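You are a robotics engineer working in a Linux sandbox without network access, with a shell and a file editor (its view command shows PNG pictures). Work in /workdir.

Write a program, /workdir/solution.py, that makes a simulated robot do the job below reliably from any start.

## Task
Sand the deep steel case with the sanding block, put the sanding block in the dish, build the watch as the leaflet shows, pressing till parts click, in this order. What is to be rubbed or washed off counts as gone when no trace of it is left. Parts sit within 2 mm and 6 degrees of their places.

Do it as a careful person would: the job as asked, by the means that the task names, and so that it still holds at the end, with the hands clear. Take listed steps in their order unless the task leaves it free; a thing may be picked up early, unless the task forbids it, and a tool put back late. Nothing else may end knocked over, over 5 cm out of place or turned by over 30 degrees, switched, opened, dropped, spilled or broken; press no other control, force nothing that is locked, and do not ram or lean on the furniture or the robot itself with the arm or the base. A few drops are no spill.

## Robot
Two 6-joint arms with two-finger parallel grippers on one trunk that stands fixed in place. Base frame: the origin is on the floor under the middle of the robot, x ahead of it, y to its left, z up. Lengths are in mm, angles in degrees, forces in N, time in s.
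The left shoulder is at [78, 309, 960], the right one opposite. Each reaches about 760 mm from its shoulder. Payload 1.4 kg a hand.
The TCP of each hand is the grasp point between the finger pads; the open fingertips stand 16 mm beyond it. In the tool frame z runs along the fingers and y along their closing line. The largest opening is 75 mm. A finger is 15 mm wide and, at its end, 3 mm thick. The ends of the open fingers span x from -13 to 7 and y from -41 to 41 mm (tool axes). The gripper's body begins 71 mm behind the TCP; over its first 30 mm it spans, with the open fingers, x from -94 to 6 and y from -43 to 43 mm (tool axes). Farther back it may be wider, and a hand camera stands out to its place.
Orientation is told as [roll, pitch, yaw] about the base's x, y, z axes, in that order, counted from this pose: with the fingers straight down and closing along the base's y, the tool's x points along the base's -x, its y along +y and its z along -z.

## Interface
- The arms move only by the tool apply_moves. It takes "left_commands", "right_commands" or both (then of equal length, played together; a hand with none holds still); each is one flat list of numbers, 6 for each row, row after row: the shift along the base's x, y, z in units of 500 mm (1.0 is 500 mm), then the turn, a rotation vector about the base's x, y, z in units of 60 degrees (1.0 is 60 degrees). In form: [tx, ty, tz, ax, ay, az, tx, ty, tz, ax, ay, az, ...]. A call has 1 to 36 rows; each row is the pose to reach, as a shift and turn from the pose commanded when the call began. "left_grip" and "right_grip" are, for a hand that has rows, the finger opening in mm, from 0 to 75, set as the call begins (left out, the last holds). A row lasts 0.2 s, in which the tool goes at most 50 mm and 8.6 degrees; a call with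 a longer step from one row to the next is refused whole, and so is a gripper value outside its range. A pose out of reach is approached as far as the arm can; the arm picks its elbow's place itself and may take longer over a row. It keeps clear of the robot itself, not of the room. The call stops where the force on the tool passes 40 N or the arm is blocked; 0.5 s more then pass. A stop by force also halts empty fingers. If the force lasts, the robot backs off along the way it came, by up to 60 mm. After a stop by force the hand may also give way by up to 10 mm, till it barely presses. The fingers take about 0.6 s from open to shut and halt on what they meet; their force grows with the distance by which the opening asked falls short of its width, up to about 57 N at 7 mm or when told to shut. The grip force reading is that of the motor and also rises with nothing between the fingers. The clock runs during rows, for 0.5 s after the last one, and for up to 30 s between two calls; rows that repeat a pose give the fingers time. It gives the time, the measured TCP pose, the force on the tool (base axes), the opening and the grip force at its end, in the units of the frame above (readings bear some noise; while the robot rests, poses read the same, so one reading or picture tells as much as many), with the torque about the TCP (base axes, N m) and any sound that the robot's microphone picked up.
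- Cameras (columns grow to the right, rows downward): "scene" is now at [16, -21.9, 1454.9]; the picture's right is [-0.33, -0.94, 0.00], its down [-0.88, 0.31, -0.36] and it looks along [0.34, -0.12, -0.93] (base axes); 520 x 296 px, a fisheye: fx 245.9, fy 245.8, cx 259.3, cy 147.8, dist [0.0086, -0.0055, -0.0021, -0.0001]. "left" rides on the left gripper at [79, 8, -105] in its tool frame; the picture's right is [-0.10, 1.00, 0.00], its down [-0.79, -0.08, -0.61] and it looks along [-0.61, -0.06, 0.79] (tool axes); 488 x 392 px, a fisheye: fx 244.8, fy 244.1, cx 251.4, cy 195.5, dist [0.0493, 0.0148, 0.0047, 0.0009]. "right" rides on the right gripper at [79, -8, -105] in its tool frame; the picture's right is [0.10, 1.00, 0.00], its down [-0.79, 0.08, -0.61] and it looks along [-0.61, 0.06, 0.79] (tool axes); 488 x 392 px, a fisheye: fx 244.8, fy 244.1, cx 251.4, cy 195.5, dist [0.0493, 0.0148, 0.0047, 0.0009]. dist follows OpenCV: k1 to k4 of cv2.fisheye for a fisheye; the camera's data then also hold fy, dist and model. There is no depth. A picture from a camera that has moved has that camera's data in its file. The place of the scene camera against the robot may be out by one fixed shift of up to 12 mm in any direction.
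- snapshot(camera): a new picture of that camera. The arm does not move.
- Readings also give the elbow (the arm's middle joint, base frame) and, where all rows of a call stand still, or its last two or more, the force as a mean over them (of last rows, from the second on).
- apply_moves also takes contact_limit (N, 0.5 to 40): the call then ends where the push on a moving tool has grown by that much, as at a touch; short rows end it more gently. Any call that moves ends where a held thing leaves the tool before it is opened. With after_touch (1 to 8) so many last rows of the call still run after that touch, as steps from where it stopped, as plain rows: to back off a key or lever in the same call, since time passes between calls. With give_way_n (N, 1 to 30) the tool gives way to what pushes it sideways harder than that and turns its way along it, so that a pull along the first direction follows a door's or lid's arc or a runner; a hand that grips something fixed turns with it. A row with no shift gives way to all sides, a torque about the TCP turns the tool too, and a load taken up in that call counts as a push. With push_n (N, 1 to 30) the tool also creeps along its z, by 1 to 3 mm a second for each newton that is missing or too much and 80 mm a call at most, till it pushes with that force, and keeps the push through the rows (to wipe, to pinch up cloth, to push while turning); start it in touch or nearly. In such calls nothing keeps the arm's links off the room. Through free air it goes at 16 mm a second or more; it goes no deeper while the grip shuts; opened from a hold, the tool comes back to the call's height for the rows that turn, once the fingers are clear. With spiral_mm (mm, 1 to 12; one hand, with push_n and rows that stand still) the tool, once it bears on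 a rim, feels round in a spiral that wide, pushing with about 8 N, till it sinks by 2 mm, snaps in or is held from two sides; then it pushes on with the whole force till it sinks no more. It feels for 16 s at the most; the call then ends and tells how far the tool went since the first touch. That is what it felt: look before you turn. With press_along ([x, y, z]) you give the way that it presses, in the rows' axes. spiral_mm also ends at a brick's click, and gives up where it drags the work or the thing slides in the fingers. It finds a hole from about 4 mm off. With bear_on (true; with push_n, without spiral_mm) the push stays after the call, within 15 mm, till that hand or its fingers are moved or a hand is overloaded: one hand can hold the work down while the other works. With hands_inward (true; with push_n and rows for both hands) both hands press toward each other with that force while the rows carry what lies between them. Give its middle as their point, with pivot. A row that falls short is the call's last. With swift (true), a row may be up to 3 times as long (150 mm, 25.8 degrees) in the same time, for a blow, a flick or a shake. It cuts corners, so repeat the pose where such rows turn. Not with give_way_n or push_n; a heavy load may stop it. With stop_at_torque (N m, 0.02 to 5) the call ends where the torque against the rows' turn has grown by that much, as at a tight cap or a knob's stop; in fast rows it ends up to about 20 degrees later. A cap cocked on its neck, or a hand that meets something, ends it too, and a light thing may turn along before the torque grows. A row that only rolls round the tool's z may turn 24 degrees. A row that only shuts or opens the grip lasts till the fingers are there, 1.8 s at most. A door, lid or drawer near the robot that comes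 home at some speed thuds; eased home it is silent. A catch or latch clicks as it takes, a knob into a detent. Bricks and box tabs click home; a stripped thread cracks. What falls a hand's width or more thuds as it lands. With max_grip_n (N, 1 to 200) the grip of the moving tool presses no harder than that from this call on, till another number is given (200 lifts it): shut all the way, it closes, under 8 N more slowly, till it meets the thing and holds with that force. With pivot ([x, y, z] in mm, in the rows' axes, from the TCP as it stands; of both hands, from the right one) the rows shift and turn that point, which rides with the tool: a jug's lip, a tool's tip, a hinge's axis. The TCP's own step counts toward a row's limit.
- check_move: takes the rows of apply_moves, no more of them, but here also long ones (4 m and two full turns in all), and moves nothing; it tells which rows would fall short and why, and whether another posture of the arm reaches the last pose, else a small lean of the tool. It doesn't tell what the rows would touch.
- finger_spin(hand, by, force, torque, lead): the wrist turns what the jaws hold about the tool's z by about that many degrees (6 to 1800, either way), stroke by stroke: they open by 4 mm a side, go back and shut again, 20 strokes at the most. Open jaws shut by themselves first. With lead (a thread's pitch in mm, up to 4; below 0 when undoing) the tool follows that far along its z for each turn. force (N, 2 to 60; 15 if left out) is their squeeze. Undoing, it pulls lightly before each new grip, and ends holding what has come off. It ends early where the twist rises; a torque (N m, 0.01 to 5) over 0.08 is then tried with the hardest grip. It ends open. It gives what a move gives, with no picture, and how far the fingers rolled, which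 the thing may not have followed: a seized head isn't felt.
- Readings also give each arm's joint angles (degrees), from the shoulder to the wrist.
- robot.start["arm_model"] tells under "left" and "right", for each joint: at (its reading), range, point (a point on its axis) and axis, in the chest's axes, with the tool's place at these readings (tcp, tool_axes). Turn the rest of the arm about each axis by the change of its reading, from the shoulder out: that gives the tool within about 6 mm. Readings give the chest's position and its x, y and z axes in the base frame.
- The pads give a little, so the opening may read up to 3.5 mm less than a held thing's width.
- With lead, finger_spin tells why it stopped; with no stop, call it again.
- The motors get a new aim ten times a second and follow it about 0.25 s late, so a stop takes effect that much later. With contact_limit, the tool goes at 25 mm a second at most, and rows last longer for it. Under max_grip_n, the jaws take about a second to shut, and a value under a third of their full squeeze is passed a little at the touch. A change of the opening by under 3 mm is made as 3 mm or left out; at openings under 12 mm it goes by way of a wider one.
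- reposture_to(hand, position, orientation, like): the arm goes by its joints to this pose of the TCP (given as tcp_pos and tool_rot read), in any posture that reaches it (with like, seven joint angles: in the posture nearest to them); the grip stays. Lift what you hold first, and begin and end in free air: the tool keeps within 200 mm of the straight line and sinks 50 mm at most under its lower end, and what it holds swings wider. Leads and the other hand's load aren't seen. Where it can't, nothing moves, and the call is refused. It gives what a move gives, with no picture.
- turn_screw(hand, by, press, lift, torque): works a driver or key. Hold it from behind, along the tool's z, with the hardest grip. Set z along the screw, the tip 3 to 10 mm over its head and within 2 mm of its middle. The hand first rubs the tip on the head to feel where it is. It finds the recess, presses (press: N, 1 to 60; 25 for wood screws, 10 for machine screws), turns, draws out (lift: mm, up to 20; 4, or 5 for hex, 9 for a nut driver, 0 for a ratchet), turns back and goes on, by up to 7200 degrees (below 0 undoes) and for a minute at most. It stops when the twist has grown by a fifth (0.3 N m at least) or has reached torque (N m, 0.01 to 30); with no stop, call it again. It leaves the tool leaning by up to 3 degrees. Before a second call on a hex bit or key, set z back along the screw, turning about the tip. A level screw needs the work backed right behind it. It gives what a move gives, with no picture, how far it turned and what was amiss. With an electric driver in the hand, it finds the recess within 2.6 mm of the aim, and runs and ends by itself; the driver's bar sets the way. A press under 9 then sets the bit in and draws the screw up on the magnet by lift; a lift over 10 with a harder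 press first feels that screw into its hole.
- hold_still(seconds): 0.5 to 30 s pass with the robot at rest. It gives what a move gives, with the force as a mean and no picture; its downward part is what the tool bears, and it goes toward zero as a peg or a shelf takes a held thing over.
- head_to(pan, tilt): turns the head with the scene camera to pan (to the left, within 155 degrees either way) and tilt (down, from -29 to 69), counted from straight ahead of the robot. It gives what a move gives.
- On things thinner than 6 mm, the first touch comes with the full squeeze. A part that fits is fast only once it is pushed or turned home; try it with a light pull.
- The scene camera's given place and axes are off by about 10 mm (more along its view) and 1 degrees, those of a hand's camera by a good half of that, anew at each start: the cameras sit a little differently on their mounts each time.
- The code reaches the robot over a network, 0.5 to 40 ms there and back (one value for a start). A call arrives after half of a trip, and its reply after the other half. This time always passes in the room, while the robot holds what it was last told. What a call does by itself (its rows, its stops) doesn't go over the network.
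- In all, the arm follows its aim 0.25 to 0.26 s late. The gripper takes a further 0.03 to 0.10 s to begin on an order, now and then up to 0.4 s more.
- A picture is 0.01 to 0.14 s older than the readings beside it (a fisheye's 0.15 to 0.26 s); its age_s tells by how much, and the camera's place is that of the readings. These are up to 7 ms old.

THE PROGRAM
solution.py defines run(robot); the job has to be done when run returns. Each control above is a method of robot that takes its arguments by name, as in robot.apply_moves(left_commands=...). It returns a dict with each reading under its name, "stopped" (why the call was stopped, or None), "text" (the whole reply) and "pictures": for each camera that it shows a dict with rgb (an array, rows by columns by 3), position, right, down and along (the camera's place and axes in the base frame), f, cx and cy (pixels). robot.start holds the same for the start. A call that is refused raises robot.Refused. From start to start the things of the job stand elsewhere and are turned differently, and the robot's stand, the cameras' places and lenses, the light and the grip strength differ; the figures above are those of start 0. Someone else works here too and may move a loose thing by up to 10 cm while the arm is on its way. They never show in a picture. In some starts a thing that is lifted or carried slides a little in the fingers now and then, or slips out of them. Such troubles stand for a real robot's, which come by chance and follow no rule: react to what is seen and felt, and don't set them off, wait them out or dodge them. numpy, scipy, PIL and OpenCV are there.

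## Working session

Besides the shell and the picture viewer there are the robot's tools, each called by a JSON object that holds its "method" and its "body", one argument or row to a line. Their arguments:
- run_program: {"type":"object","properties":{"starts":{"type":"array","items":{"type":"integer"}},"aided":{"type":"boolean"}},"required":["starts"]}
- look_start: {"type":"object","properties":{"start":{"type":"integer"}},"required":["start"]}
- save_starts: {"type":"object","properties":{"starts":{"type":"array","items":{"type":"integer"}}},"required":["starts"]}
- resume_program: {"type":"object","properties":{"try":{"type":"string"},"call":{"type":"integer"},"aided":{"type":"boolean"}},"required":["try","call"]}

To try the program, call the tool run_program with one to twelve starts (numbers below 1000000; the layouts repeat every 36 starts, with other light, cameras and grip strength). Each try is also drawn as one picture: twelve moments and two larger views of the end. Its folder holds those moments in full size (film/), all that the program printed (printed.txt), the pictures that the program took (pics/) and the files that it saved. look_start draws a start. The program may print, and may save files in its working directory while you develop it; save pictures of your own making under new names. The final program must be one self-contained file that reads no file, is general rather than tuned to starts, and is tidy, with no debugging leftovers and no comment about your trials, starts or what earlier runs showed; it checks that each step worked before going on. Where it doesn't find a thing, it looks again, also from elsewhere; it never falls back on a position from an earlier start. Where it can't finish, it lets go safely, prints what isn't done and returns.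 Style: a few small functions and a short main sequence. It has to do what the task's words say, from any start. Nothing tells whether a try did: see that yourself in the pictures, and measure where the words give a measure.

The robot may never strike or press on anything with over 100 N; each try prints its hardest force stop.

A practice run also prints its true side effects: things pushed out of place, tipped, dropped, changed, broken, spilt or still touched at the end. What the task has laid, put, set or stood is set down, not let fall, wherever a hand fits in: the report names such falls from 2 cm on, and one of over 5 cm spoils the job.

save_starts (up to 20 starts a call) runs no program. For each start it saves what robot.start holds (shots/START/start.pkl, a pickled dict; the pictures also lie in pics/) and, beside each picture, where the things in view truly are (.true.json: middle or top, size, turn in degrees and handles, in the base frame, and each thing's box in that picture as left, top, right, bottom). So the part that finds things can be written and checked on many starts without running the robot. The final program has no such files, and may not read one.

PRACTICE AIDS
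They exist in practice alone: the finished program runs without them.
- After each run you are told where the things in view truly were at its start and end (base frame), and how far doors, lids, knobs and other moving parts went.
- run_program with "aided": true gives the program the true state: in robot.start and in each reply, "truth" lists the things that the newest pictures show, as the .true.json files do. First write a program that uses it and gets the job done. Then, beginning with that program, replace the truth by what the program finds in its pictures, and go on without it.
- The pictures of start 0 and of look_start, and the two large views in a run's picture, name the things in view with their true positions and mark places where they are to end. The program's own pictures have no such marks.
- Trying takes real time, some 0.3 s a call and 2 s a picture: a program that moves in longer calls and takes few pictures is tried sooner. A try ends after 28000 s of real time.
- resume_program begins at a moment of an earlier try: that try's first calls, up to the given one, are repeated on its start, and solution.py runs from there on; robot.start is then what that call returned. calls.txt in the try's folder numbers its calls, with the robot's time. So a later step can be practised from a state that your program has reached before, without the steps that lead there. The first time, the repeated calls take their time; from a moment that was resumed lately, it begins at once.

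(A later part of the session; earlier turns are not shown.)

```bash
cd /workdir && cat src/30_view.py src/35_search.py
```

```text
# ------------------------------------------------------------------ pictures

TABLE_COLOUR = np.array([130.0, 152.0, 182.0])  # pictures are balanced so that the table looks like this
# Each material's log(red / green), log(blue / green) and log(green), and how much these vary
MATERIALS = {"table": ((-.13, .16, 5.0), (.04, .05, .35)), "yellow": ((.02, -.7, 5.3), (.08, .2, .4)),
             "dark": ((-.03, .05, 4.4), (.04, .07, .3)), "wood": ((.13, -.2, 5.0), (.05, .07, .35)),
             "leather": ((.16, -.02, 4.35), (.06, .06, .3)), "white": ((-.03, .03, 5.45), (.04, .05, .2)),
             "blue": ((-.3, .45, 4.4), (.11, .13, .35)), "grey": ((.02, -.07, 5.0), (.04, .05, .15))}


def colour_balance(view):
    """The gain that gives the table, the bluest of the large things in view, its colour."""
    colours = view.picture["rgb"][view.hidden == 0] + 1.0
    colours = colours[colours.sum(1) > 200]
    blueness = (colours[:, 2] - colours[:, 0]) / colours.sum(1)
    return TABLE_COLOUR / np.median(colours[blueness > np.percentile(blueness, 85)], 0)


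def camera_pose(picture):
    left, _, right = np.linalg.svd(np.array([picture["right"], picture["down"], picture["along"]]).T)
    return frame(left @ right, picture["position"])


class View:
    """A fisheye picture with the camera's pose in the room."""

    def __init__(self, picture, pose, balance=1.0, angles=None):
        self.picture, self.pose, self.balance, self.angles = picture, pose, balance, angles
        self.things = []  # those that were seen in it
        self.hidden = (cv2.blur(picture["rgb"].max(2), (5, 5)) < 4).astype(np.uint8)
        self.hidden = cv2.dilate(self.hidden, np.ones((9, 9)))

    @cached_property
    def rgb(self):
        return (self.picture["rgb"] * self.balance).astype(np.float32)

    @cached_property
    def materials(self):
        """For each material, how likely each pixel is of it."""
        red, green, blue = np.log(cv2.GaussianBlur(self.rgb, (0, 0), .6) + 8).transpose(2, 0, 1)
        colour = np.dstack([red - green, blue - green, green])
        likeness = np.array([(1 + (((colour - mean) / spread) ** 2).sum(2) / 4) ** -3
                             for mean, spread in MATERIALS.values()], np.float32)
        return dict(zip(MATERIALS, likeness / (likeness.sum(0) + .004)))

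    def project(self, points):
        lens, local = self.picture, carry(inv(self.pose), points)
        radius = np.hypot(local[..., 0], local[..., 1]) + 1e-12
        angle = np.arctan2(radius, local[..., 2])
        scale = angle * np.polyval([*lens["dist"][::-1], 1], angle ** 2) / radius
        return local[..., :2] * scale[..., None] * [lens["f"], lens["fy"]] + [lens["cx"], lens["cy"]]

    def hide(self, corners):
        hull = cv2.convexHull(np.round(self.project(corners)).astype(np.int32))
        cv2.fillConvexPoly(self.hidden, hull, 1)
        cv2.polylines(self.hidden, [hull], True, 1, 4)

    def shows(self, pixels):
        column, row = np.moveaxis(np.round(pixels).astype(int), -1, 0)
        rows, columns = self.hidden.shape
        inside = (column > 3) & (column < columns - 4) & (row > 3) & (row < rows - 4)
        return inside & (self.hidden[row * inside, column * inside] == 0)

    def sharpness(self, points):
        """How many pixels a square millimetre of a level face covers there."""
        sight = self.pose[:3, 3] - points
        return self.shows(self.project(points)) * self.picture["f"] ** 2 * sight[..., 2] / norm(sight, axis=-1) ** 3

    def sample(self, pixels, image=None):
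        return cv2.remap(self.rgb if image is None else image, pixels.astype(np.float32), None, cv2.INTER_CUBIC,
                         borderMode=cv2.BORDER_REPLICATE)

    def visible_edges(self, thing, pose, others):
        """The thing's edge samples that the camera can see, and how many it could see at best."""
        eye = carry(inv(pose), self.pose[:3, 3])
        sight = thing.edges[:, :3] - eye
        edges = thing.edges[(thing.edges[:, 6:9] * sight).sum(1) * (thing.edges[:, 9:12] * sight).sum(1) < 0]
        for solid in thing.solids:
            edges = edges[~solid.hides(edges[:, :3], eye, -.4)]
        possible = len(edges)
        edges = edges[self.shows(self.project(carry(pose, edges[:, :3])))]
        for other in others:
            back = inv(other.pose)
            for solid in other.solids:
                edges = edges[~solid.hides(carry(back @ pose, edges[:, :3]), carry(back, self.pose[:3, 3]), -.3)]
        return edges, possible

    def contrasts(self, edges, pose, reach):
        """Each edge sample's pixel and normal, and how strongly the edge shows at steps along that normal."""
        points = carry(pose, edges[:, :3])
        pixels = self.project(points)
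        along, out = (self.project(points + .1 * edges[:, k:k + 3] @ pose[:3, :3].T) - pixels for k in (3, 12))
        along /= norm(along, axis=1)[:, None] + 1e-12
        normal = along[:, ::-1] * [1, -1]
        normal *= np.sign((out * normal).sum(1))[:, None]
        steps = np.arange(-reach - 2.5, reach + 2.6, .5)
        line = pixels[:, None] + steps[:, None] * normal[:, None]
        profile = np.mean([self.sample(line + side * along[:, None]) for side in (-1.3, 0, 1.3)], 0)
        colour, blur = edges[:, None, 15:], 1.0
        if colour.max() > 2:
            hue, light = colour - colour.mean(2, keepdims=True), profile.mean(2, keepdims=True)
            hue = hue - profile + light
            colour, blur = 2 * hue / (norm(hue, axis=2, keepdims=True) + 10) + np.interp(light, [55, 100], [.8, 0]), 2.0
        change = -2 * gaussian_filter1d(profile, blur, axis=1, order=1, mode="nearest")
        return pixels, normal, steps, np.where(colour.any(2), (change * colour).sum(2), norm(change, axis=2) / 1.7)

    def trace(self, edges, pose, reach):
        """Looks for each edge sample within so many pixels: gives its place, normal and strength."""
        pixels, normal, steps, score = self.contrasts(edges, pose, reach)
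        peaks = np.maximum(score, 0) * (score >= np.roll(score, 1, 1)) * (score > np.roll(score, -1, 1))
        best = 4 + np.argmax((np.sqrt(peaks) * np.exp(-.5 * (steps / reach) ** 2))[:, 4:-4], 1)
        rows = np.arange(len(best))
        before, peak, after = (score[rows, best + k] for k in (-1, 0, 1))
        fine = np.clip(.5 * (before - after) / np.minimum(before - 2 * peak + after, -1e-6), -1, 1)
        return pixels + (steps[best] + .5 * fine)[:, None] * normal, normal, peaks[rows, best]

    def vote(self, thing, guess, span, others=()):
        """Shifts and turns a guess in its own plane, by up to span (mm, mm, degrees), to where most edges show."""
        edges, _ = self.visible_edges(thing, guess, others)
        if len(edges) < 6:
            return guess
        pixels, normal, steps, score = self.contrasts(edges, guess, 16)
        centred = guess @ at(*thing.centre)
        rates = [((self.project(carry(centred @ at(*unit), edges[:, :3] - thing.centre)) - pixels) * normal).sum(1)
                 for unit in np.eye(4)[[0, 1, 3]]]
        moves = np.stack(np.meshgrid(*(np.arange(-most, most + .1, .5) for most in span)), -1).reshape(-1, 3)
        index = np.clip(2 * (moves @ rates - steps[0]) + .5, 0, len(steps) - 1).astype(int)
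        support = np.tanh(score.clip(0) / 8)[np.arange(len(edges)), index].sum(1)
        x, y, yaw = moves[np.argmax(support * (1 - .06 * ((moves / np.maximum(span, 1)) ** 2).sum(1)))]
        return centred @ at(x, y, 0, yaw) @ at(*-thing.centre)

    def fit(self, thing, guess, spread, reaches=(5, 3, 2, 2), others=()):
        """Fits the thing's edges; spread is the doubt of the guess (shifts, then turns, in its axes).

        Gives the pose and the share of the edges that were found there.
        """
        state, doubt = np.zeros(6), np.array(spread, float) ** -2

        def pose(values):
            return guess @ frame(turn(values[3:]), values[:3])

        def misses(values):
            return ((self.project(carry(pose(values), edges[:, :3])) - pixels) * normal).sum(1)

        for reach in reaches:
            edges, possible = self.visible_edges(thing, pose(state), others)
            if len(edges) < 6:
                return guess, 0.0
            pixels, normal, strength = self.trace(edges, pose(state), reach)
            for _ in range(4):
                miss = misses(state)
                slope = np.array([misses(state + 1e-3 * unit) - miss for unit in np.eye(6)]) * 1e3
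                weight = np.clip(strength / 8, 0, 1) ** 2 / (1 + (4 * miss / reach) ** 2) ** 2 * 4 / reach ** 2
                state -= np.linalg.solve(slope * weight @ slope.T + np.diag(doubt),
                                         slope @ (weight * miss) + doubt * state)
        found = (abs(misses(state)) < .8) & (strength > 3)
        return pose(state), found.sum() / max(len(found), .35 * possible)



# ------------------------------------------------------------------ searching

CELL = 2.0
GRID = np.stack(np.meshgrid(np.arange(100, 800, CELL), np.arange(-650, 550, CELL), indexing="ij"), -1)


def cells(points):
    """Indices of the map's cells under these points."""
    index = np.clip((points[..., :2] - GRID[0, 0]) / CELL + .5, 0, np.subtract(GRID.shape[:2], 1)).astype(int)
    return index[..., 0], index[..., 1]


def level(z):
    return np.dstack([GRID, np.full(GRID.shape[:2], z)])


def agreement(thing, shares):
    """How well the shares of the materials along a thing's outlines agree with its looks."""
    return np.prod([share if wanted else (1 - share) ** 2 for (*_, wanted), share in zip(thing.looks, shares)], 0)


def by_colours(view, thing, pixels, clear):
    """Rows of x, y, yaw and how well the colours there agree with the thing's looks; pixels are those of the map."""
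    maps = {material: np.where(clear, view.sample(pixels, view.materials[material]), .3) for material, *_ in thing.looks}
    material, points, _ = thing.looks[0]
    starts = GRID[maps[material] > .5]
    starts, found = starts[::len(starts) // 2500 + 1], []
    for yaw in thing.yaws:
        spin = turn([0, 0, yaw])[:2, :2].T
        origins = starts - points[0] @ spin
        shares = [maps[material][cells(origins[:, None] + spots @ spin)].mean(1) for material, spots, _ in thing.looks]
        found.append(np.c_[origins, np.full(len(origins), yaw), agreement(thing, shares)])
    return np.vstack(found)


def by_roundness(view, thing, pixels, clear):
    """The same for a round part that shines or is clear: how well the edges there follow its outline."""
    picture = cv2.GaussianBlur(view.sample(pixels), (0, 0), .6)
    picture -= .85 * picture.mean(2, keepdims=True)
    slope = np.gradient(picture, axis=0) + 1j * np.gradient(picture, axis=1)
    offsets = CELL * (np.arange(-14, 15)[:, None] + 1j * np.arange(-14, 15))
    band = np.exp(-(abs(offsets) - thing.width / 2) ** 2 / 4)
    scores = fftconvolve(clear * (slope ** 2).sum(2) / ((abs(slope) ** 2).sum(2) + 1.5),
                         band / band.sum() * np.exp(-2j * np.angle(offsets)), "same").real
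    return np.dstack([GRID, 0 * scores, scores])[scores > .3]


def likely_poses(view, thing, z):
    """A few poses at this height where the view looks most like the thing."""
    points, best = level(z + thing.height), []
    found = (by_colours if thing.looks else by_roundness)(view, thing, view.project(points), view.sharpness(points) > .15)
    while len(best) < 6 and found[:, 3].max(initial=0) > .12:
        x, y, yaw, _ = found[found[:, 3].argmax()]
        best.append(at(x, y, z, yaw))
        found = found[(norm(found[:, :2] - [x, y], axis=1) > 12) | (abs(wrap(found[:, 2] - yaw)) > 40)]
    return best


def height_map(things):
    """How high these things stand over the table."""
    heights = np.zeros(GRID.shape[:2], np.float32)
    solids = [carry(thing.pose, solid.corners) for thing in things for solid in thing.solids]
    for corners in sorted(solids, key=lambda corners: corners[:, 2].mean()):
        outline = np.round((corners[:, 1::-1] - GRID[0, 0, ::-1]) / CELL * 16).astype(np.int32)
        cv2.fillConvexPoly(heights, cv2.convexHull(outline), max(corners[1::2, 2].mean() - TABLE, 1), shift=4)
    return heights


def resting(thing, pose, heights):
    """The pose in which the thing rests on these heights, under or over its given one."""
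    middle = thing.edges[:, :2].mean(0)
    sole = np.vstack([(thing.edges[:, :2] - middle) * share for share in (.5, .95)])
    centre = levelled(pose @ at(*middle), TABLE)
    under = heights[cells(carry(centre, np.c_[sole, 0 * sole[:, 0]]))]
    rise_x, rise_y, z = linprog([0, 0, 1], -np.c_[sole, np.ones(len(sole))], -under, bounds=[(-.6, .6)] * 2 + [(0, 99)]).x
    return centre @ frame(turn(np.degrees(np.arctan([rise_y, -rise_x, 0]))), z * UP) @ at(*-middle)


def likeness(view, thing, pose):
    """How well the colours at this pose agree with the thing's looks; what is hidden counts half in its favour."""
    shares = []
    for material, points, wanted in thing.looks:
        pixels = view.project(carry(pose, np.c_[points, np.full(len(points), thing.height)]))
        seen = view.sample(pixels[None], view.materials[material])[0, view.shows(pixels)].clip(0, 1)
        shares.append((seen.sum() + (.7 if wanted else .1)) / (len(seen) + 1))
    return np.sqrt(agreement(thing, shares))


def turned_to_twelve(view, pose):
    """The dial's pose with y toward twelve o'clock, from its hands at ten past ten and its ring of numerals."""
    def brightness(marks):
        radius, angle, z = np.transpose(marks)
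        angles = np.radians(yaws[:, None] + angle)
        pixels = view.project(carry(pose, np.dstack([radius * np.cos(angles), radius * np.sin(angles), z + 0 * angles])))
        shown = view.shows(pixels)
        return (view.sample(pixels)[..., 0] * shown).sum(1) / np.maximum(shown.sum(1), 1)

    yaws = np.arange(0, 360, .5)
    hands = brightness([(radius, angle, 6.8) for radius in range(3, 10) for angle in (30, 145)])
    numerals = brightness([(radius, angle, 6.35) for radius in (11.7, 12.7, 13.7) for angle in range(0, 360, 30)])
    return pose @ at(yaw=yaws[np.argmax(gaussian_filter1d(hands + 3 * numerals, 4, mode="wrap"))])


def turned_to_lugs(view, case, pose):
    """The case's pose turned to where its lugs show best; this needs a view along them."""
    def contrast(yaw):
        outside, inside = (view.sample(view.project(carry(pose @ at(yaw=yaw), lugs[:, :3] + side * lugs[:, 12:15]))[None])[0]
                           for side in (.6, -.6))
        change = ((inside - outside) * LUG).sum(1)
        return (change / np.sqrt(abs(change) + 4)).sum()

    lugs = view.visible_edges(case, pose, ())[0]
    lugs = lugs[norm(lugs[:, :2], axis=1) > 23] * np.r_[np.ones(14), 0, np.ones(3)]
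    if len(lugs) < 10:
        return pose
    yaws = np.arange(-12, 12.1, .5)
    return pose @ at(yaw=yaws[np.argmax(gaussian_filter1d([contrast(yaw) for yaw in yaws], 2))])
```

```bash
cd /workdir && cat src/40_arm.py src/50_bench.py
```

```text
# ------------------------------------------------------------------ the arms

JOINTS = [0, 1, 3, 4, 5, 6]  # the third reading is no joint on these arms
STIFFNESS = np.array([80, 80, 80, 10, 10, 10.0])  # N m a radian
SAG = np.array([0, -.18, .12, -.39, 0, 0])  # degrees that a joint gives for each mm that a degree lifts the tool
TIP = (0, 0, 17)  # between the fingertips
CRUISE = TABLE + 46  # nothing but the leaflets stands this high


def fingertips(yaw, lean):
    """The tool's pose with its fingertips' lowest corner at the origin; lean points them away from the camera."""
    corner, inset = np.interp(lean, [-8, 8], [-5.5, 6.5]), np.interp(lean, [-25, -8, 8, 30], [-1, -3, 3, 1.5])
    tool = frame(turn([0, -lean, 0]) @ FINGERS_DOWN) @ at(-corner, 0, -17)
    return at(yaw=yaw) @ at(-inset) @ tool


def finger_outline(width):
    """The fingers' outline as the hand camera sees it, in the tool's frame."""
    rows, sight = [], np.array([-.5, 0, .86])
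    lines = (((6.5, 2.62, 16), (6.5, 7.39, -10.86), (0, 1, 0), 12), ((6.5, .3, 16), (6.5, 2.3, 16), (0, 0, 1), 4),
             ((6.5, 7.39, -10.86), (6.65, 15.12, -30), (0, 1, 0), 20), ((6.5, 0, 16), (-5.57, 0, 16), (0, -1, 0), 5),
             ((-5.57, 0, 16), (-30, .68, -12), (0, -1, 0), 20))
    for side in ([1, 1, 1], [1, -1, 1]):
        for start, end, out, count in lines:
            start, end = (np.add(point, [0, width / 2, 0]) * side for point in (start, end))
            rows += [[*(start + share * (end - start)), *(end - start) / norm(end - start), *sight, *-sight,
                      *np.multiply(out, side), *DARK] for share in (np.arange(count) + .5) / count]
    return Thing("fingers", [], [np.array(rows)])


def hand_hulls(width):
    """Corners of the convex pieces of the hand: two for each finger, the body and the camera."""
    tip = [(x, y, 16) for x in (6.5, -5.6) for y in (0, 2.6)]
    middle = [(x, y, -11) for x in (6.5, -30) for y in (0, 7.4)]
    root = [(7, 0, -56), (7, 27, -56), (-60, 0, -40), (-60, 20, -50)]
    fingers = [np.add(piece, [0, width / 2, 0]) * [1, side, 1]
               for side in (1, -1) for piece in (tip + middle, middle + root)]
    body = [(x, y, z) for x in (-94, -45, 8) for y in (-66, 0, 66) for z in (-60, -100)]
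    camera = [(x, y, z) for x in (65, 101) for y in (-28, 28) for z in (-92, -125)]
    return [*fingers, np.array(body, float), np.array(camera, float)]


class Chain:
    """An arm's kinematics; each method takes any number of poses at once."""

    def __init__(self, model, chest):
        self.home, self.limits = np.array(model["at"])[JOINTS], np.array(model["range"])[JOINTS]
        self.axes = np.array(model["axis"])[JOINTS]
        self.axes /= norm(self.axes, axis=1)[:, None]
        self.points = np.array(model["point"])[JOINTS] + chest
        left, _, right = np.linalg.svd(np.array(model["tool_axes"]).T)
        self.tool = frame(left @ right, np.add(model["tcp"], chest))

    def forward(self, angles):
        """The tool's pose and how it changes with each joint (mm and degrees a degree)."""
        pose = np.broadcast_to(np.eye(4), (*angles.shape[:-1], 4, 4))
        axes, points = [], []
        for k, (axis, point) in enumerate(zip(self.axes, self.points)):
            axes.append(pose[..., :3, :3] @ axis)
            points.append(pose[..., :3, :3] @ point + pose[..., :3, 3])
            cross = np.zeros((4, 4))
            cross[:3, :3], cross[:3, 3] = np.cross(np.eye(3), axis), np.cross(point, axis)
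            angle = np.radians(angles[..., k] - self.home[k])[..., None, None]
            pose = pose @ (np.eye(4) + np.sin(angle) * cross + (1 - np.cos(angle)) * cross @ cross)
        pose = pose @ self.tool
        rates = [np.concatenate([np.radians(np.cross(axis, pose[..., :3, 3] - point)), axis], -1)
                 for axis, point in zip(axes, points)]
        return pose, np.stack(rates, -1)

    def bearing(self, pose):
        return np.degrees(np.arctan2(pose[..., 1, 3] - self.points[0, 1], pose[..., 0, 3] - self.points[0, 0]))

    def solve(self, pose):
        """Joint angles for a pose; far beyond the limits where it is out of reach."""
        swing = self.bearing(pose) - self.bearing(self.tool)
        angles = np.broadcast_to([0, 50, 60, 60, 90, 0.0], (*pose.shape[:-2], 6)).copy()
        angles[..., 0] = wrap(self.home[0] + swing * self.axes[0, 2])
        angles[..., 5] = wrap(self.home[5] + (yaw_of(pose) - yaw_of(self.tool) - swing) * self.axes[5, 2])
        for _ in range(14):
            now, rates = self.forward(angles)
            miss = np.concatenate([pose[..., :3, 3] - now[..., :3, 3], turn_of(pose @ inv(now))], -1)
            step = np.linalg.solve(rates + 1e-9 * np.eye(6), miss[..., None])[..., 0]
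            angles += step * 20 / np.maximum(abs(step).max(-1, keepdims=True), 20)
        return np.where(abs(miss).max(-1, keepdims=True) < .05, angles, 999)

    def room(self, angles):
        """Degrees to the nearest limit or to a nearly straight elbow."""
        return np.minimum(angles - self.limits[:, 0] - [0, 0, 10, 0, 0, 0], self.limits[:, 1] - angles).min(-1)


class Arm:
    """One arm. Its joints are read with offsets and its place with a shift; looks at known things tell both."""

    def __init__(self, robot, side):
        self.robot, self.side = robot, side
        self.chain = Chain(robot.start["arm_model"][side], np.array(robot.start["chest position"]))
        self.errors = np.array([0, -2.1, 1.2, .8, 0, 0, 6, 0, -3])
        self.doubt = np.diag([1.5, .7, .7, 2.5, 2.5, 3, 20, 20, 10]) ** 2
        self.balance, self.tied, self.clicks = 1.0, False, 0
        self.shunned = []  # tool poses at which something went wrong
        self.load = self.held = None  # the thing in the fingers, and its pose in the tool's frame
        self.note(robot.start)
        self.aim = self.read
        self.mount = self.find_mount(robot.start["pictures"][side])

    def find_mount(self, picture):
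        """Where the camera truly sits on the hand, from the outline of the fingers."""
        given = inv(self.read) @ camera_pose(picture)
        view, fingers = View(picture, given), finger_outline(self.width)
        fits = [view.fit(fingers, at(*shift), (4, 4, 4, .5, .5, .5), (16, 12, 8, 5, 3, 2))
                for shift in (np.zeros(3), *6 * np.eye(3), *-6 * np.eye(3))]
        return inv(max(fits, key=lambda fit: fit[1])[0]) @ given

    def note(self, reply):
        rot = Rotation.from_euler("xyz", reply[self.side + "_tool_rot"], degrees=True).as_matrix()
        self.read = frame(rot @ FINGERS_DOWN, reply[self.side + "_tcp_pos"])
        self.angles = self.chain.solve(self.read)
        if self.angles[0] == 999:
            self.angles = np.array(reply[self.side + "_joint angles"])[JOINTS]
        self.width = reply[self.side + "_grip_width"]
        self.clicks += sum(line.count("snap") for line in reply["text"].splitlines() if line.startswith("heard"))

    def sag(self, angles):
        return SAG * self.chain.forward(angles)[1][..., 2, :]

    def truly(self, angles, errors):
        """Where the tool truly is at these readings of the joints."""
        pose = self.chain.forward(angles + errors[..., :6] + self.sag(angles))[0]
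        pose[..., :3, 3] += errors[..., 6:]
        return pose

    def joints(self, pose):
        """What the joints read when the tool truly is at this pose."""
        angles = self.chain.solve(at(*-self.errors[6:]) @ pose) - self.errors[:6]
        return angles - self.sag(angles - self.sag(angles))

    @property
    def pose(self):
        return self.truly(self.angles, self.errors)

    def look(self):
        self.note(self.robot.hold_still(seconds=.6))  # a picture is older than the readings
        picture = self.robot.snapshot(camera=self.side)["pictures"][self.side]
        view = View(picture, self.pose @ self.mount, self.balance, self.angles)
        for hull in hand_hulls(self.width)[:-1]:
            view.hide(carry(self.pose, hull))
        return view

    def anchor(self, view, seen, known):
        """Learns from a fixed thing that is seen elsewhere than it is known to be."""
        trials = self.errors + 1e-2 * np.vstack([np.zeros(9), np.eye(9)])
        gaps = inv(known) @ self.truly(view.angles, trials) @ self.mount @ inv(view.pose) @ seen
        misses = np.c_[gaps[:, :3, 3], turn_of(gaps)]
        rates = (misses[1:] - misses[0]).T * 1e2
        noise = np.array([.15, .15, .2, .15, .25, .1]) * max(norm(view.pose[:3, 3] - seen[:3, 3]) / 170, 1) ** 2
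        self.doubt += np.diag([.1, .1, .1, .2, .2, .2, .3, .3, .3]) ** 2
        gain = self.doubt @ rates.T @ inv(rates @ self.doubt @ rates.T + np.diag(noise ** 2))
        self.errors = self.errors - gain @ misses[0]
        self.doubt -= gain @ rates @ self.doubt
        view.pose = self.truly(view.angles, self.errors) @ self.mount

    def play(self, aims, step=45, opening=None, **options):
        """Commands these poses (as the motors read them) at up to step mm a row; tells whether all were run."""
        if opening is not None:
            options[self.side + "_grip"] = float(np.clip(opening, 0, 75))
        path = []
        for start, end in zip([self.aim, *aims], aims):
            count = int(max(norm(end[:3, 3] - start[:3, 3]) / step, norm(turn_of(end @ inv(start))) / 8)) + 1
            path += [between(start, end, (k + 1) / count) for k in range(count)]
        for first in range(0, len(path), 36):
            rows = path[first:first + 36]
            options[self.side + "_commands"] = [
                float(number) for aim in rows
                for number in (*(aim[:3, 3] - self.aim[:3, 3]) / 500, *turn_of(aim @ inv(self.aim)) / 60)]
            reply = self.robot.apply_moves(**options)
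            self.note(reply)
            stopped = reply["stopped"] or "out of reach" in reply["text"]
            self.aim = self.read if stopped else rows[-1]
            if self.load and self.width < self.load.width - 6:
                lost, self.load = self.load, None
                lost.pose = levelled(self.pose @ self.held, TABLE)
                raise Trouble(f"the {lost.name} slipped out")
            if stopped:
                return False
        return True

    def rise(self, by, step=12, aside=0.0):
        return self.play([at(*by * UP + aside) @ self.aim] * 2, step)

    def grip(self, opening, rows=4, **options):
        return self.play([self.aim] * rows, opening=opening, **options)

    def lowest(self, poses):
        """The height of the lowest point of the fingertips and the load, at these tool poses."""
        points = [TIP, *(carry(self.held, self.load.corners) if self.load else ())]
        return (poses[..., 2, :3] @ np.transpose(points)).min(-1) + poses[..., 2, 3]

    def travel(self, pose, opening=None):
        """Rises over the things on the table and swings by the joints to a pose, or to over it."""
        if self.lowest(self.pose) < CRUISE - 5:
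            self.rise(CRUISE - self.lowest(self.pose))
        goal = self.joints(at(z=max(CRUISE - self.lowest(pose), 0)) @ pose)
        if self.chain.room(goal) < -8:
            self.shunned.append(pose)
            raise Trouble(f"the {self.side} arm can't reach")
        rows = int(1.6 * norm((goal - self.angles) / [3, 3, 3, 5, 5, 5])) + 2
        shares = np.sin(np.arange(rows + 1) / rows * np.pi / 2) ** 2
        path = self.chain.forward(self.angles + shares[:, None] * (goal - self.angles))[0]
        path[:, 2, 3] += np.interp(shares, [0, 1], self.lowest(path[[0, -1]])) - self.lowest(path)
        if not self.play([*path[1:], path[-1]], opening=opening):
            self.shunned.append(pose)
            raise Trouble(f"the {self.side} arm was stopped on its way")
        if norm(self.aim[:3, 3] - self.read[:3, 3]) > 7:
            self.aim = self.read

    def park(self):
        pose = at(260, 420 * np.sign(self.chain.points[0, 1]), TABLE + 180) @ fingertips(0, 0)
        if apart(self.pose, pose) > 40:
            self.travel(pose)

    def arrive(self, pose, aside=0.0):
        """Comes down on a pose with all joints moving, and makes up for the lag that they show on the way."""
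        angles = self.joints(pose)
        starts = self.joints(np.array([frame(turn([*tilt, 0]) @ pose[:3, :3], pose[:3, 3] + 19 * UP + aside)
                                       for tilt in disc(4, sides=12)]))
        best = np.argmax(np.minimum(abs(starts - angles).min(1), self.chain.room(starts) + 3))
        start, end = self.chain.forward(np.array([starts[best], angles]))[0]
        self.play([start, start, *[between(start, end, .6)] * 2], 8)
        lag = frame((self.aim @ inv(self.read))[:3, :3] @ end[:3, :3], end[:3, 3] + self.aim[:3, 3] - self.read[:3, 3])
        self.play([lag] * 2, 3)

    def straining(self, angles, force, point):
        """The aim at which the soft joints, held at these angles, put just this force on a point of the tool."""
        pose, rates = self.chain.forward(angles)
        moment = np.cross(pose[..., :3, :3] @ point, force)
        torques = (np.concatenate([np.degrees(force), moment], -1)[..., None] * rates).sum(-2)
        return self.chain.forward(angles + np.degrees(torques / 1000 / STIFFNESS))[0]


# ------------------------------------------------------------------ what lies where

FOUND = .45  # the score from which a thing counts as seen


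class Bench:
    """The arms, the things and the bare places of the table."""

    def __init__(self, robot):
        self.arms = [Arm(robot, side) for side in ("left", "right")]
        self.holder, self.case, self.block = make_holder(), make_case(), make_block()
        self.board, self.rest, self.dish = self.trays = make_trays()
        self.ring, self.dial, self.glass, self.bezel = self.round_parts = make_round_parts()
        self.buckle, self.tail = self.straps = make_straps()
        self.parts = [self.block, self.tail, self.buckle, self.dial, self.ring, self.bezel, self.glass]  # not yet fitted
        self.things = [self.holder, self.case, *self.loose]
        self.bare = np.zeros(GRID.shape[:2], np.uint8)
        self.active = None

    @property
    def loose(self):
        return [*self.trays, *self.parts]

    @property
    def clicks(self):
        return sum(arm.clicks for arm in self.arms)

    def fitted(self, part):
        self.parts.remove(part)
        for arm in self.arms:
            arm.clicks = 0

    def use(self, arm):
        if arm is not self.active:
            self.arms[arm is self.arms[0]].park()
            self.active = arm

    def holding(self, thing):
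        return next((arm for arm in self.arms if arm.load is thing), None)

    def others(self, thing):
        return [other for other in self.things if other is not thing and other.pose is not None]

    def look(self, arm):
        """Takes a picture and sets by it the arm's errors, its load, the things nearby and the bare places."""
        view = arm.look()
        if not arm.tied:
            arm.balance = view.balance = colour_balance(view)
        if arm.load:
            arm.load.pose = arm.pose @ arm.held
        self.tie(arm, view)
        if arm.load:
            self.watch_load(view, arm)
        for thing in self.loose:
            if thing.pose is not None and thing is not arm.load and norm(thing.middle - arm.pose[:3, 3]) < 150:
                self.detect([view], thing, anywhere=False)
        if arm.tied:
            points = level(TABLE)
            bare = (view.sharpness(points) > .1) & (view.sample(view.project(points), view.materials["table"]) > .5)
            self.bare |= cv2.morphologyEx(bare.astype(np.uint8), cv2.MORPH_OPEN, np.ones((4, 4)))
        return view

    def tie(self, arm, view):
        """The holder is fixed, level and square to the table: it shows how the arm's readings are off."""
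        holder = self.holder
        guesses = [holder.pose] if arm.tied else likely_poses(view, holder, TABLE)
        seen, quality = max((view.fit(holder, guess, (10, 10, 10, 3, 3, 3), (14, 8, 5, 3, 2, 2), self.others(holder))
                             for guess in guesses), key=lambda fit: fit[1], default=(None, 0))
        if quality < .62 or view.shows(view.project(carry(seen, holder.edges[:, :3]))).mean() < .55:
            return
        if holder.pose is None:
            holder.pose = at(*seen[:2, 3], TABLE, 15 * round(yaw_of(seen) / 15))
            self.case.pose = holder.pose @ at(z=CASE_FOOT)
        arm.anchor(view, seen, holder.pose)
        arm.tied = True

    def seated(self, part, pose):
        gap = (inv(self.case.pose @ part.seat) @ pose)[:3, 3]
        return norm(gap[:2]) < 3 and abs(gap[2]) < 2

    def match(self, view, thing, guess, spread):
        """A loose thing's score and pose in this view, near a guess."""
        others = self.others(thing)
        guess = view.vote(thing, guess, (7, 7, 5 * (thing not in self.round_parts)), others)
        if thing is self.dial:
            guess = turned_to_twelve(view, guess)
        pose, quality = view.fit(thing, guess, spread, (4, 3, 2, 2), others)
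        core = carry(pose, (thing.edges[:, :3] + thing.centre) / 2)
        if thing in self.parts and any(other.covers(core).mean() > .7 for other in others if other in self.parts):
            return 0.0, pose
        shown = np.minimum(view.sharpness(carry(pose, thing.edges[:, :3])) / .8, 1).mean()
        return quality * shown ** .3 * (.5 + likeness(view, thing, pose) / 2 if thing.looks else np.sqrt(quality)), pose

    def fit(self, view, thing, guess, ground):
        """The same where it can rest: in its seat or on the ground, a map of heights."""
        if thing in self.trays:
            if np.mean(ground[cells(carry(guess, thing.edges[:, :3]))] > 0) > .3:
                return 0.0, guess
            return self.match(view, thing, guess, (6, 6, 4, 1.5, 1.5, 5))
        if thing.seat is not None and apart(self.case.pose @ thing.seat, guess) < 6:
            score, pose = self.match(view, thing, levelled(guess, (self.case.pose @ thing.seat)[2, 3]), (3, 3, .3, .5, .5, 3))
            if score > FOUND and self.seated(thing, pose):
                return score, pose
        on, beside = (resting(thing, guess, heights) for heights in (ground, cv2.erode(ground, np.ones((5, 5)))))
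        return max((self.match(view, thing, rest, (6, 6, 1.5, 1, 1, 5) if tilt_of(rest) < 1 else (6, 6, 3, 3, 3, 5))
                    for rest in [on, beside][:1 + (abs(on - beside).max() > .1)]
                    if abs(carry(rest, thing.centre) - carry(guess, thing.centre))[2] < 11),
                   key=lambda fit: fit[0], default=(0.0, guess))

    def detect(self, views, thing, anywhere=True):
        """Looks for a thing in these views, at its last place or anywhere around; tells whether it shows."""
        above = self.loose[self.loose.index(thing):] + [arm.load for arm in self.arms]
        ground = height_map([other for other in self.others(thing) if other not in above])
        best = FOUND, None, None
        for view in views:
            guesses = [] if thing.pose is None else [thing.pose]
            for z in thing.levels * anywhere:
                guesses += [pose for pose in likely_poses(view, thing, TABLE + z)
                            if thing.pose is None or apart(pose, thing.pose) < 230]
            best = max([best, *((*self.fit(view, thing, guess, ground), view) for guess in guesses)], key=lambda fit: fit[0])
        _, pose, view = best
        if view:
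            thing.pose = pose
            view.things.append(thing)
        return bool(view)

    def watch_load(self, view, arm):
        """Measures how the thing sits in the fingers."""
        thing = arm.load
        thing.pose = arm.pose @ arm.held
        others = self.others(thing)
        still = view.fit(thing, thing.pose, (1, 1, 1, 1.5, 1.5, 1.5), (2, 2, 2), others)
        slid = view.fit(thing, view.vote(thing, thing.pose, (7, 7, 6), others), (2, 2, 2.5, 5, 5, 2), (5, 3, 2, 2), others)
        pose, quality = slid if slid[1] > still[1] + .05 else still
        if quality > .3:
            thing.pose, arm.held = pose, inv(arm.pose) @ pose

    def heights(self, skip):
        """Two maps of heights over the table: of the known things, and of what else may stand there."""
        hidden = (self.bare == 0) & (height_map(self.others(None)) == 0)
        depth = CELL * cv2.distanceTransform(hidden.astype(np.uint8), cv2.DIST_L2, 5).clip(0, 200)
        behind = np.inf if self.holder.pose is None else self.holder.pose[0, 3] + 60
        unknown = np.clip(2.3 * (depth - 3), 0, np.where(GRID[..., 0] > behind, 270, 26))
        return height_map(self.others(skip)), unknown
```

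```bash
cd /workdir && cat src/60_plan.py src/70_handle.py
```

```text
# ------------------------------------------------------------------ planning

LEANS = (-15, -6, 2, 8, 14, 20, 25, 30, 35, 39)
RELAY = 9  # what it costs to set a thing down and take it anew


def hand_points(width):
    """Points on the hand that meet the things on the table first."""
    hulls = hand_hulls(width)
    lower = [tips + share * (middles - tips) for hull in hulls[0:4:2] for tips, middles in [(hull[:4], hull[4:])]
             for share in (0, .1, .2, .35, .55, .8)]
    return np.vstack([*lower, *((points[:2] + points[2:]) / 2 for points in lower), *hulls[1:]])


def pose_costs(arm, poses, width, heights):
    """What speaks against each of these tool poses; infinite where it is out of reach or meets something."""
    flat = poses.reshape(-1, 4, 4)
    costs = np.full(len(flat), np.inf)
    room = arm.chain.room(arm.joints(flat))
    wrist = (flat @ [40, 0, -170, 1])[:, :2]
    near = np.flatnonzero((room > 3) & (norm(wrist - arm.chain.points[0, :2] * [1, -1], axis=1) > 230))
    if len(near):
        room = np.minimum(room[near], 5 + arm.chain.room(arm.joints(at(z=CRUISE - TABLE) @ flat[near])))
        points = (flat[near] @ np.c_[hand_points(width), np.ones(len(hand_points(width)))].T).transpose(0, 2, 1)
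        known, unknown = heights
        hit, close, doubtful, tall = (
            (layer[cells(points)] + TABLE - points[..., 2]).max(1).clip(0) for layer in
            (known, cv2.dilate(known, np.ones((5, 5))), unknown, np.where(unknown > 26, unknown + 10, 0)))
        lean = -np.degrees(np.arcsin(flat[near, 2, 0]))
        cost = ((lean - 8) / 12) ** 2 + 5 * np.clip(1 - room / 18, 0, 1) ** 2 + .2 * close + .6 * hit + .1 * doubtful
        for pose in arm.shunned:
            cost += 5 * ((norm((flat[near] - pose)[:, :3, 3], axis=1) < 9) & (norm(turn_of(flat[near] @ inv(pose)), axis=1) < 10))
        costs[near] = np.where((room > 0) & (hit < 7) & (tall < 3), cost, np.inf)
    return costs.reshape(poses.shape[:-2])


def cheapest(bench, poses, width, extra=0.0, skip=None, arms=None):
    """The arm and the tool pose that serve best; an arm that is at work is liked better."""
    heights = bench.heights(skip)
    costs = np.array([pose_costs(arm, poses, width, heights) + extra + .7 * (arm is not bench.active)
                      for arm in arms or bench.arms])
    arm, index = np.unravel_index(costs.argmin(), costs.shape)
    if costs.min() == np.inf:
        raise Trouble("no arm gets there")
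    return (arms or bench.arms)[arm], index


def free_spots(bench, thing):
    """A few poses for each yaw where the thing has room on the bare table before the holder."""
    clear = CELL * cv2.distanceTransform(bench.bare & (bench.heights(thing)[0] == 0), cv2.DIST_L2, 5)
    middles = GRID[::10, ::10].reshape(-1, 2)
    middles = middles[(middles[:, 0] < bench.holder.pose[0, 3] - 50) & (abs(middles[:, 1]) < 260)]
    points, spots = thing.edges[:, :2], []
    for yaw in range(0, 360, 30):
        pose = at(0, 0, TABLE, yaw) @ at(*-thing.corners.mean(0)[:2])
        room = clear[cells(middles[:, None] + points @ pose[:2, :2].T + pose[:2, 3])].min(1)
        order = np.argsort(norm(middles - [340, 0], axis=1) - 6 * np.minimum(room, 25))
        spots += [at(*middles[k]) @ pose for k in order[room[order] > 14][:25:8]]
    return np.array(spots)


def route(bench, thing, places, extra=0.0, then=None):
    """The arm, its hold (the tool's pose on the thing) and the index of the place to go for.

    Where no hold serves both ends, a free spot to change the hold at is given instead of the index.
    A hold that also serves for one of the places in then is liked better.
    """
    def costs(arm, poses, holds):
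        return pose_costs(arm, poses[:, None] @ holds, thing.width + 9, heights)

    def best(goals, toll):
        choices = [(np.inf, None, None, None)]
        for arm, (holds, first) in starts.items():
            total = first + costs(arm, goals, holds) + np.reshape(toll, (-1, 1))
            goal, hold = np.unravel_index(total.argmin(), total.shape)
            choices.append((total.min(), arm, holds[hold], goal))
        return min(choices, key=lambda choice: choice[0])

    heights = bench.heights(thing)
    every = np.array([grip @ fingertips(0, lean) for grip in thing.grips for lean in LEANS])
    starts = {arm: (inv(arm.held)[None], np.zeros(1)) for arm in bench.arms if arm.load is thing}
    for arm in [] if starts else bench.arms:
        first = costs(arm, thing.pose[None], every)[0] + .7 * (arm is not bench.active)
        first += .5 * (norm(turn_of(inv(arm.pose) @ thing.pose @ every), axis=1) > 4)
        if then is not None:
            first += np.minimum(costs(arm, then, every).min(0), RELAY)
        if first.min() < np.inf:
            keep = np.argsort(first)[:min(90, np.isfinite(first).sum())]
            starts[arm] = every[keep], first[keep]
    cost, arm, hold, index = best(places, extra)
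    spots = free_spots(bench, thing) if cost > RELAY + 3 else []
    if len(spots):
        onward = np.min([(costs(arm, spots, every) + (costs(arm, places, every) + np.reshape(extra, (-1, 1))).min(0)).min(1)
                         for arm in bench.arms], 0)
        relay = best(spots, onward + RELAY)
        if relay[0] < cost:
            return relay[1], relay[2], spots[relay[3]]
    if cost == np.inf:
        raise Trouble(f"no hold on the {thing.name} serves")
    return arm, hold, int(index)


# ------------------------------------------------------------------ looking around

OVERVIEW = [(-110, 0, 235), (-85, 70, 235), (-85, -70, 235), (-165, 0, 215), (-130, 105, 215), (-130, -105, 215)]
CLOSE_UP = [(-45, 35, 165), (-45, -35, 165)]
ALONG_LUGS = [(0, 75), (-30, 75), (-45, 100), (-60, 130)]
SURVEY = {"left": [(40, 130), (-70, 190), (-150, 40)], "right": [(-150, -130), (-130, -300), (0, -220)]}


def look_at(bench, point, eyes=OVERVIEW, arms=None):
    """Takes a picture of a point with a hand's camera at one of these offsets from it."""
    camera = np.array([79, 0, -105])
    poses = np.array([frame(fingertips(yaw, lean)[:3, :3], np.add(point, eye)) @ at(*-camera)
                      for eye in eyes for yaw in range(-105, 106, 15) for lean in LEANS])
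    x, y, z = ((inv(poses) @ [*point, 1])[:, :3] - camera).T
    astray = ((np.degrees(np.arctan2(-x, z)) - 14) / 6) ** 2 + (np.degrees(np.arctan2(y, z)) / 15) ** 2
    arm, index = cheapest(bench, poses, 75, astray, arms=arms or [arm for arm in bench.arms if arm.load])
    bench.use(arm)
    arm.travel(poses[index], None if arm.load else 75)
    return bench.look(arm)


def survey(bench):
    """Looks over the table with both arms and notes where the loose things lie."""
    views = []
    for arm in bench.arms:
        if any(other.load for other in bench.arms if other is not arm):
            continue
        for point in ((450, 0, TABLE), (540, 0, TABLE), (470, 90, TABLE), (470, -90, TABLE)):
            if not arm.tied:
                view = look_at(bench, point if bench.holder.pose is None else bench.holder.middle + point - (450, 0, TABLE), arms=[arm])
                views += [view] * arm.tied
        if not arm.tied:
            raise Trouble("the holder is not to be seen")
        views += [look_at(bench, carry(bench.holder.pose, (x, y, 0)), arms=[arm]) for x, y in SURVEY[arm.side]]
    for thing in bench.loose:
        if not bench.holding(thing):
            bench.detect(views, thing)


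def search(bench, thing):
    """Looks for a thing around its last place, then all over the table."""
    last = bench.holder.middle - (100, 0, 0) if thing.pose is None else thing.middle
    for offset in ((0, 0), (-70, 70), (-70, -70), (50, 70), (50, -70)):
        view = look_at(bench, (*last[:2] + offset, TABLE))
        for tray in bench.trays:
            bench.detect([view], tray)
        if bench.detect([view], thing):
            return
    thing.pose = None
    survey(bench)
    if thing.pose is None:
        raise Trouble(f"the {thing.name} is not to be seen")


# ------------------------------------------------------------------ handling

def persist(step, *arguments, tries=6):
    """Repeats a step that runs into trouble."""
    for left in reversed(range(tries)):
        try:
            return step(*arguments)
        except Trouble as trouble:
            if not left:
                raise
            print(f"trying again: {trouble}")


def settle(bench, arm, goal, point, within, below=0.0, aside=0.0):
    """Brings a point of the tool to the pose that goal() wants after a look, within so far along the holder's axes."""
    def miss():
        return carry(arm.pose, point) - carry(goal(), point)

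    def near():
        return norm(miss() @ bench.holder.pose[:3, :3] / within) < 1 + attempt / 8

    bias = np.zeros(2)
    for attempt in range(14):
        arm.arrive(at(*-bias, -below) @ goal(), aside)
        bias = np.clip(bias + .4 * miss()[:2], -2, 2)
        if near() or attempt % 3 == 2:
            bench.look(arm)
            if near():
                return
    arm.shunned.append(goal())
    raise Trouble("the hand does not get to its place")


def reach_for(bench, poses, opening, within, below=0.0, extra=0.0, skip=None):
    """Brings an empty hand to the best of these poses; gives the arm."""
    arm, index = cheapest(bench, poses, opening, extra, skip)
    bench.use(arm)
    arm.travel(poses[index], opening)
    bench.look(arm)
    settle(bench, arm, lambda: poses[index], TIP, within, below)
    return arm


def hover(bench, thing, places, extra, then):
    """Brings the best hand over the thing and makes sure of where it lies; gives the arm and its hold."""
    watcher = None
    for _ in range(6):
        arm, hold, _ = route(bench, thing, places, extra, then)
        gap = inv(arm.pose) @ thing.pose @ hold
        if arm is watcher and norm(turn_of(gap)) < 12 and apart(arm.pose, thing.pose @ hold) < 20:
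            return arm, hold
        bench.use(arm)
        arm.travel(thing.pose @ hold, thing.width + 10)
        watcher = arm if bench.detect([bench.look(arm)], thing) else search(bench, thing)
    raise Trouble(f"the {thing.name} does not stay where it was seen")


def take(bench, thing, places, extra=0.0, then=None):
    """Grips and lifts a thing with a hold that serves for one of the places."""
    if thing.pose is None:
        search(bench, thing)
    arm, hold = hover(bench, thing, places, extra, then)
    settle(bench, arm, lambda: thing.pose @ hold, TIP, (1.8, 1.8, 1.1 + thing.sink / 3))
    if thing.sink:
        arm.rise(-thing.sink, 3)
    arm.grip(0, 8, max_grip_n=thing.force)
    if abs(arm.width - thing.width) > 3.5:
        arm.shunned.append(arm.pose)
        arm.grip(thing.width + 10)
        raise Trouble(f"the fingers missed the {thing.name}")
    arm.load, arm.held = thing, inv(arm.pose) @ thing.pose
    arm.held[1, 3] -= carry(arm.held, thing.centre)[1]
    arm.rise(20, 6, thing.aside * thing.pose[:3, 0])
    bench.look(arm)


def land(bench, arm, base, place, within):
    """Lowers the load to a place on the base thing, till it touches."""
    def goal():
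        return base.pose @ place @ inv(arm.held)

    arm.travel(goal())
    if base not in bench.look(arm).things and base in bench.loose:
        search(bench, base)
        raise Trouble(f"the {base.name} had moved")
    below = 0 if arm.load.drop and base is bench.case else 1.5 if base is bench.case else 4
    settle(bench, arm, goal, arm.held[:3, 3], within, below, arm.load.aside * (base.pose @ place)[:3, 0])


def let_go(arm):
    thing, arm.load = arm.load, None
    thing.pose = arm.pose @ arm.held
    arm.grip(thing.width + 9, 5)
    arm.rise(8, 4)
    arm.rise(17)


def set_aside(bench, arm, spot):
    land(bench, arm, bench.holder, inv(bench.holder.pose) @ spot, 3.5)
    let_go(arm)


def fetch(bench, thing, base, places, extra=0.0, then=None):
    """Gets the thing into a hand that reaches one of the places on the base thing; gives the arm and the place."""
    for _ in range(4):
        if not bench.holding(thing):
            take(bench, thing, base.pose @ places, extra, then)
        arm, _, goal = route(bench, thing, base.pose @ places, extra)
        if isinstance(goal, int):
            return arm, places[goal]
        set_aside(bench, arm, goal)
    raise Trouble(f"no hand gets the {thing.name} to the {base.name}")


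def press(bench, part, pads, opening):
    """Presses a part into its seat, harder and harder, with the fingertips at one of these frames on the seat."""
    seat = bench.case.pose @ part.seat
    poses = np.array([seat @ pad @ fingertips(0, lean) for pad in pads for lean in LEANS])
    arm = reach_for(bench, poses, opening, (1.4, 1.4, 4.5), 1.0, skip=part)
    touch, point = arm.aim, carry(inv(arm.pose), seat[:3, 3])
    for force, step in ((5, 8), (11, 8), (17, 8), (23, 20), (31, 45), (39, 45)):
        free = arm.play([arm.straining(arm.angles, -force * UP, point)] * 2, step)
        if bench.clicks or not free:
            break
    if free:
        arm.play([touch], 10)
    arm.rise(25)
```

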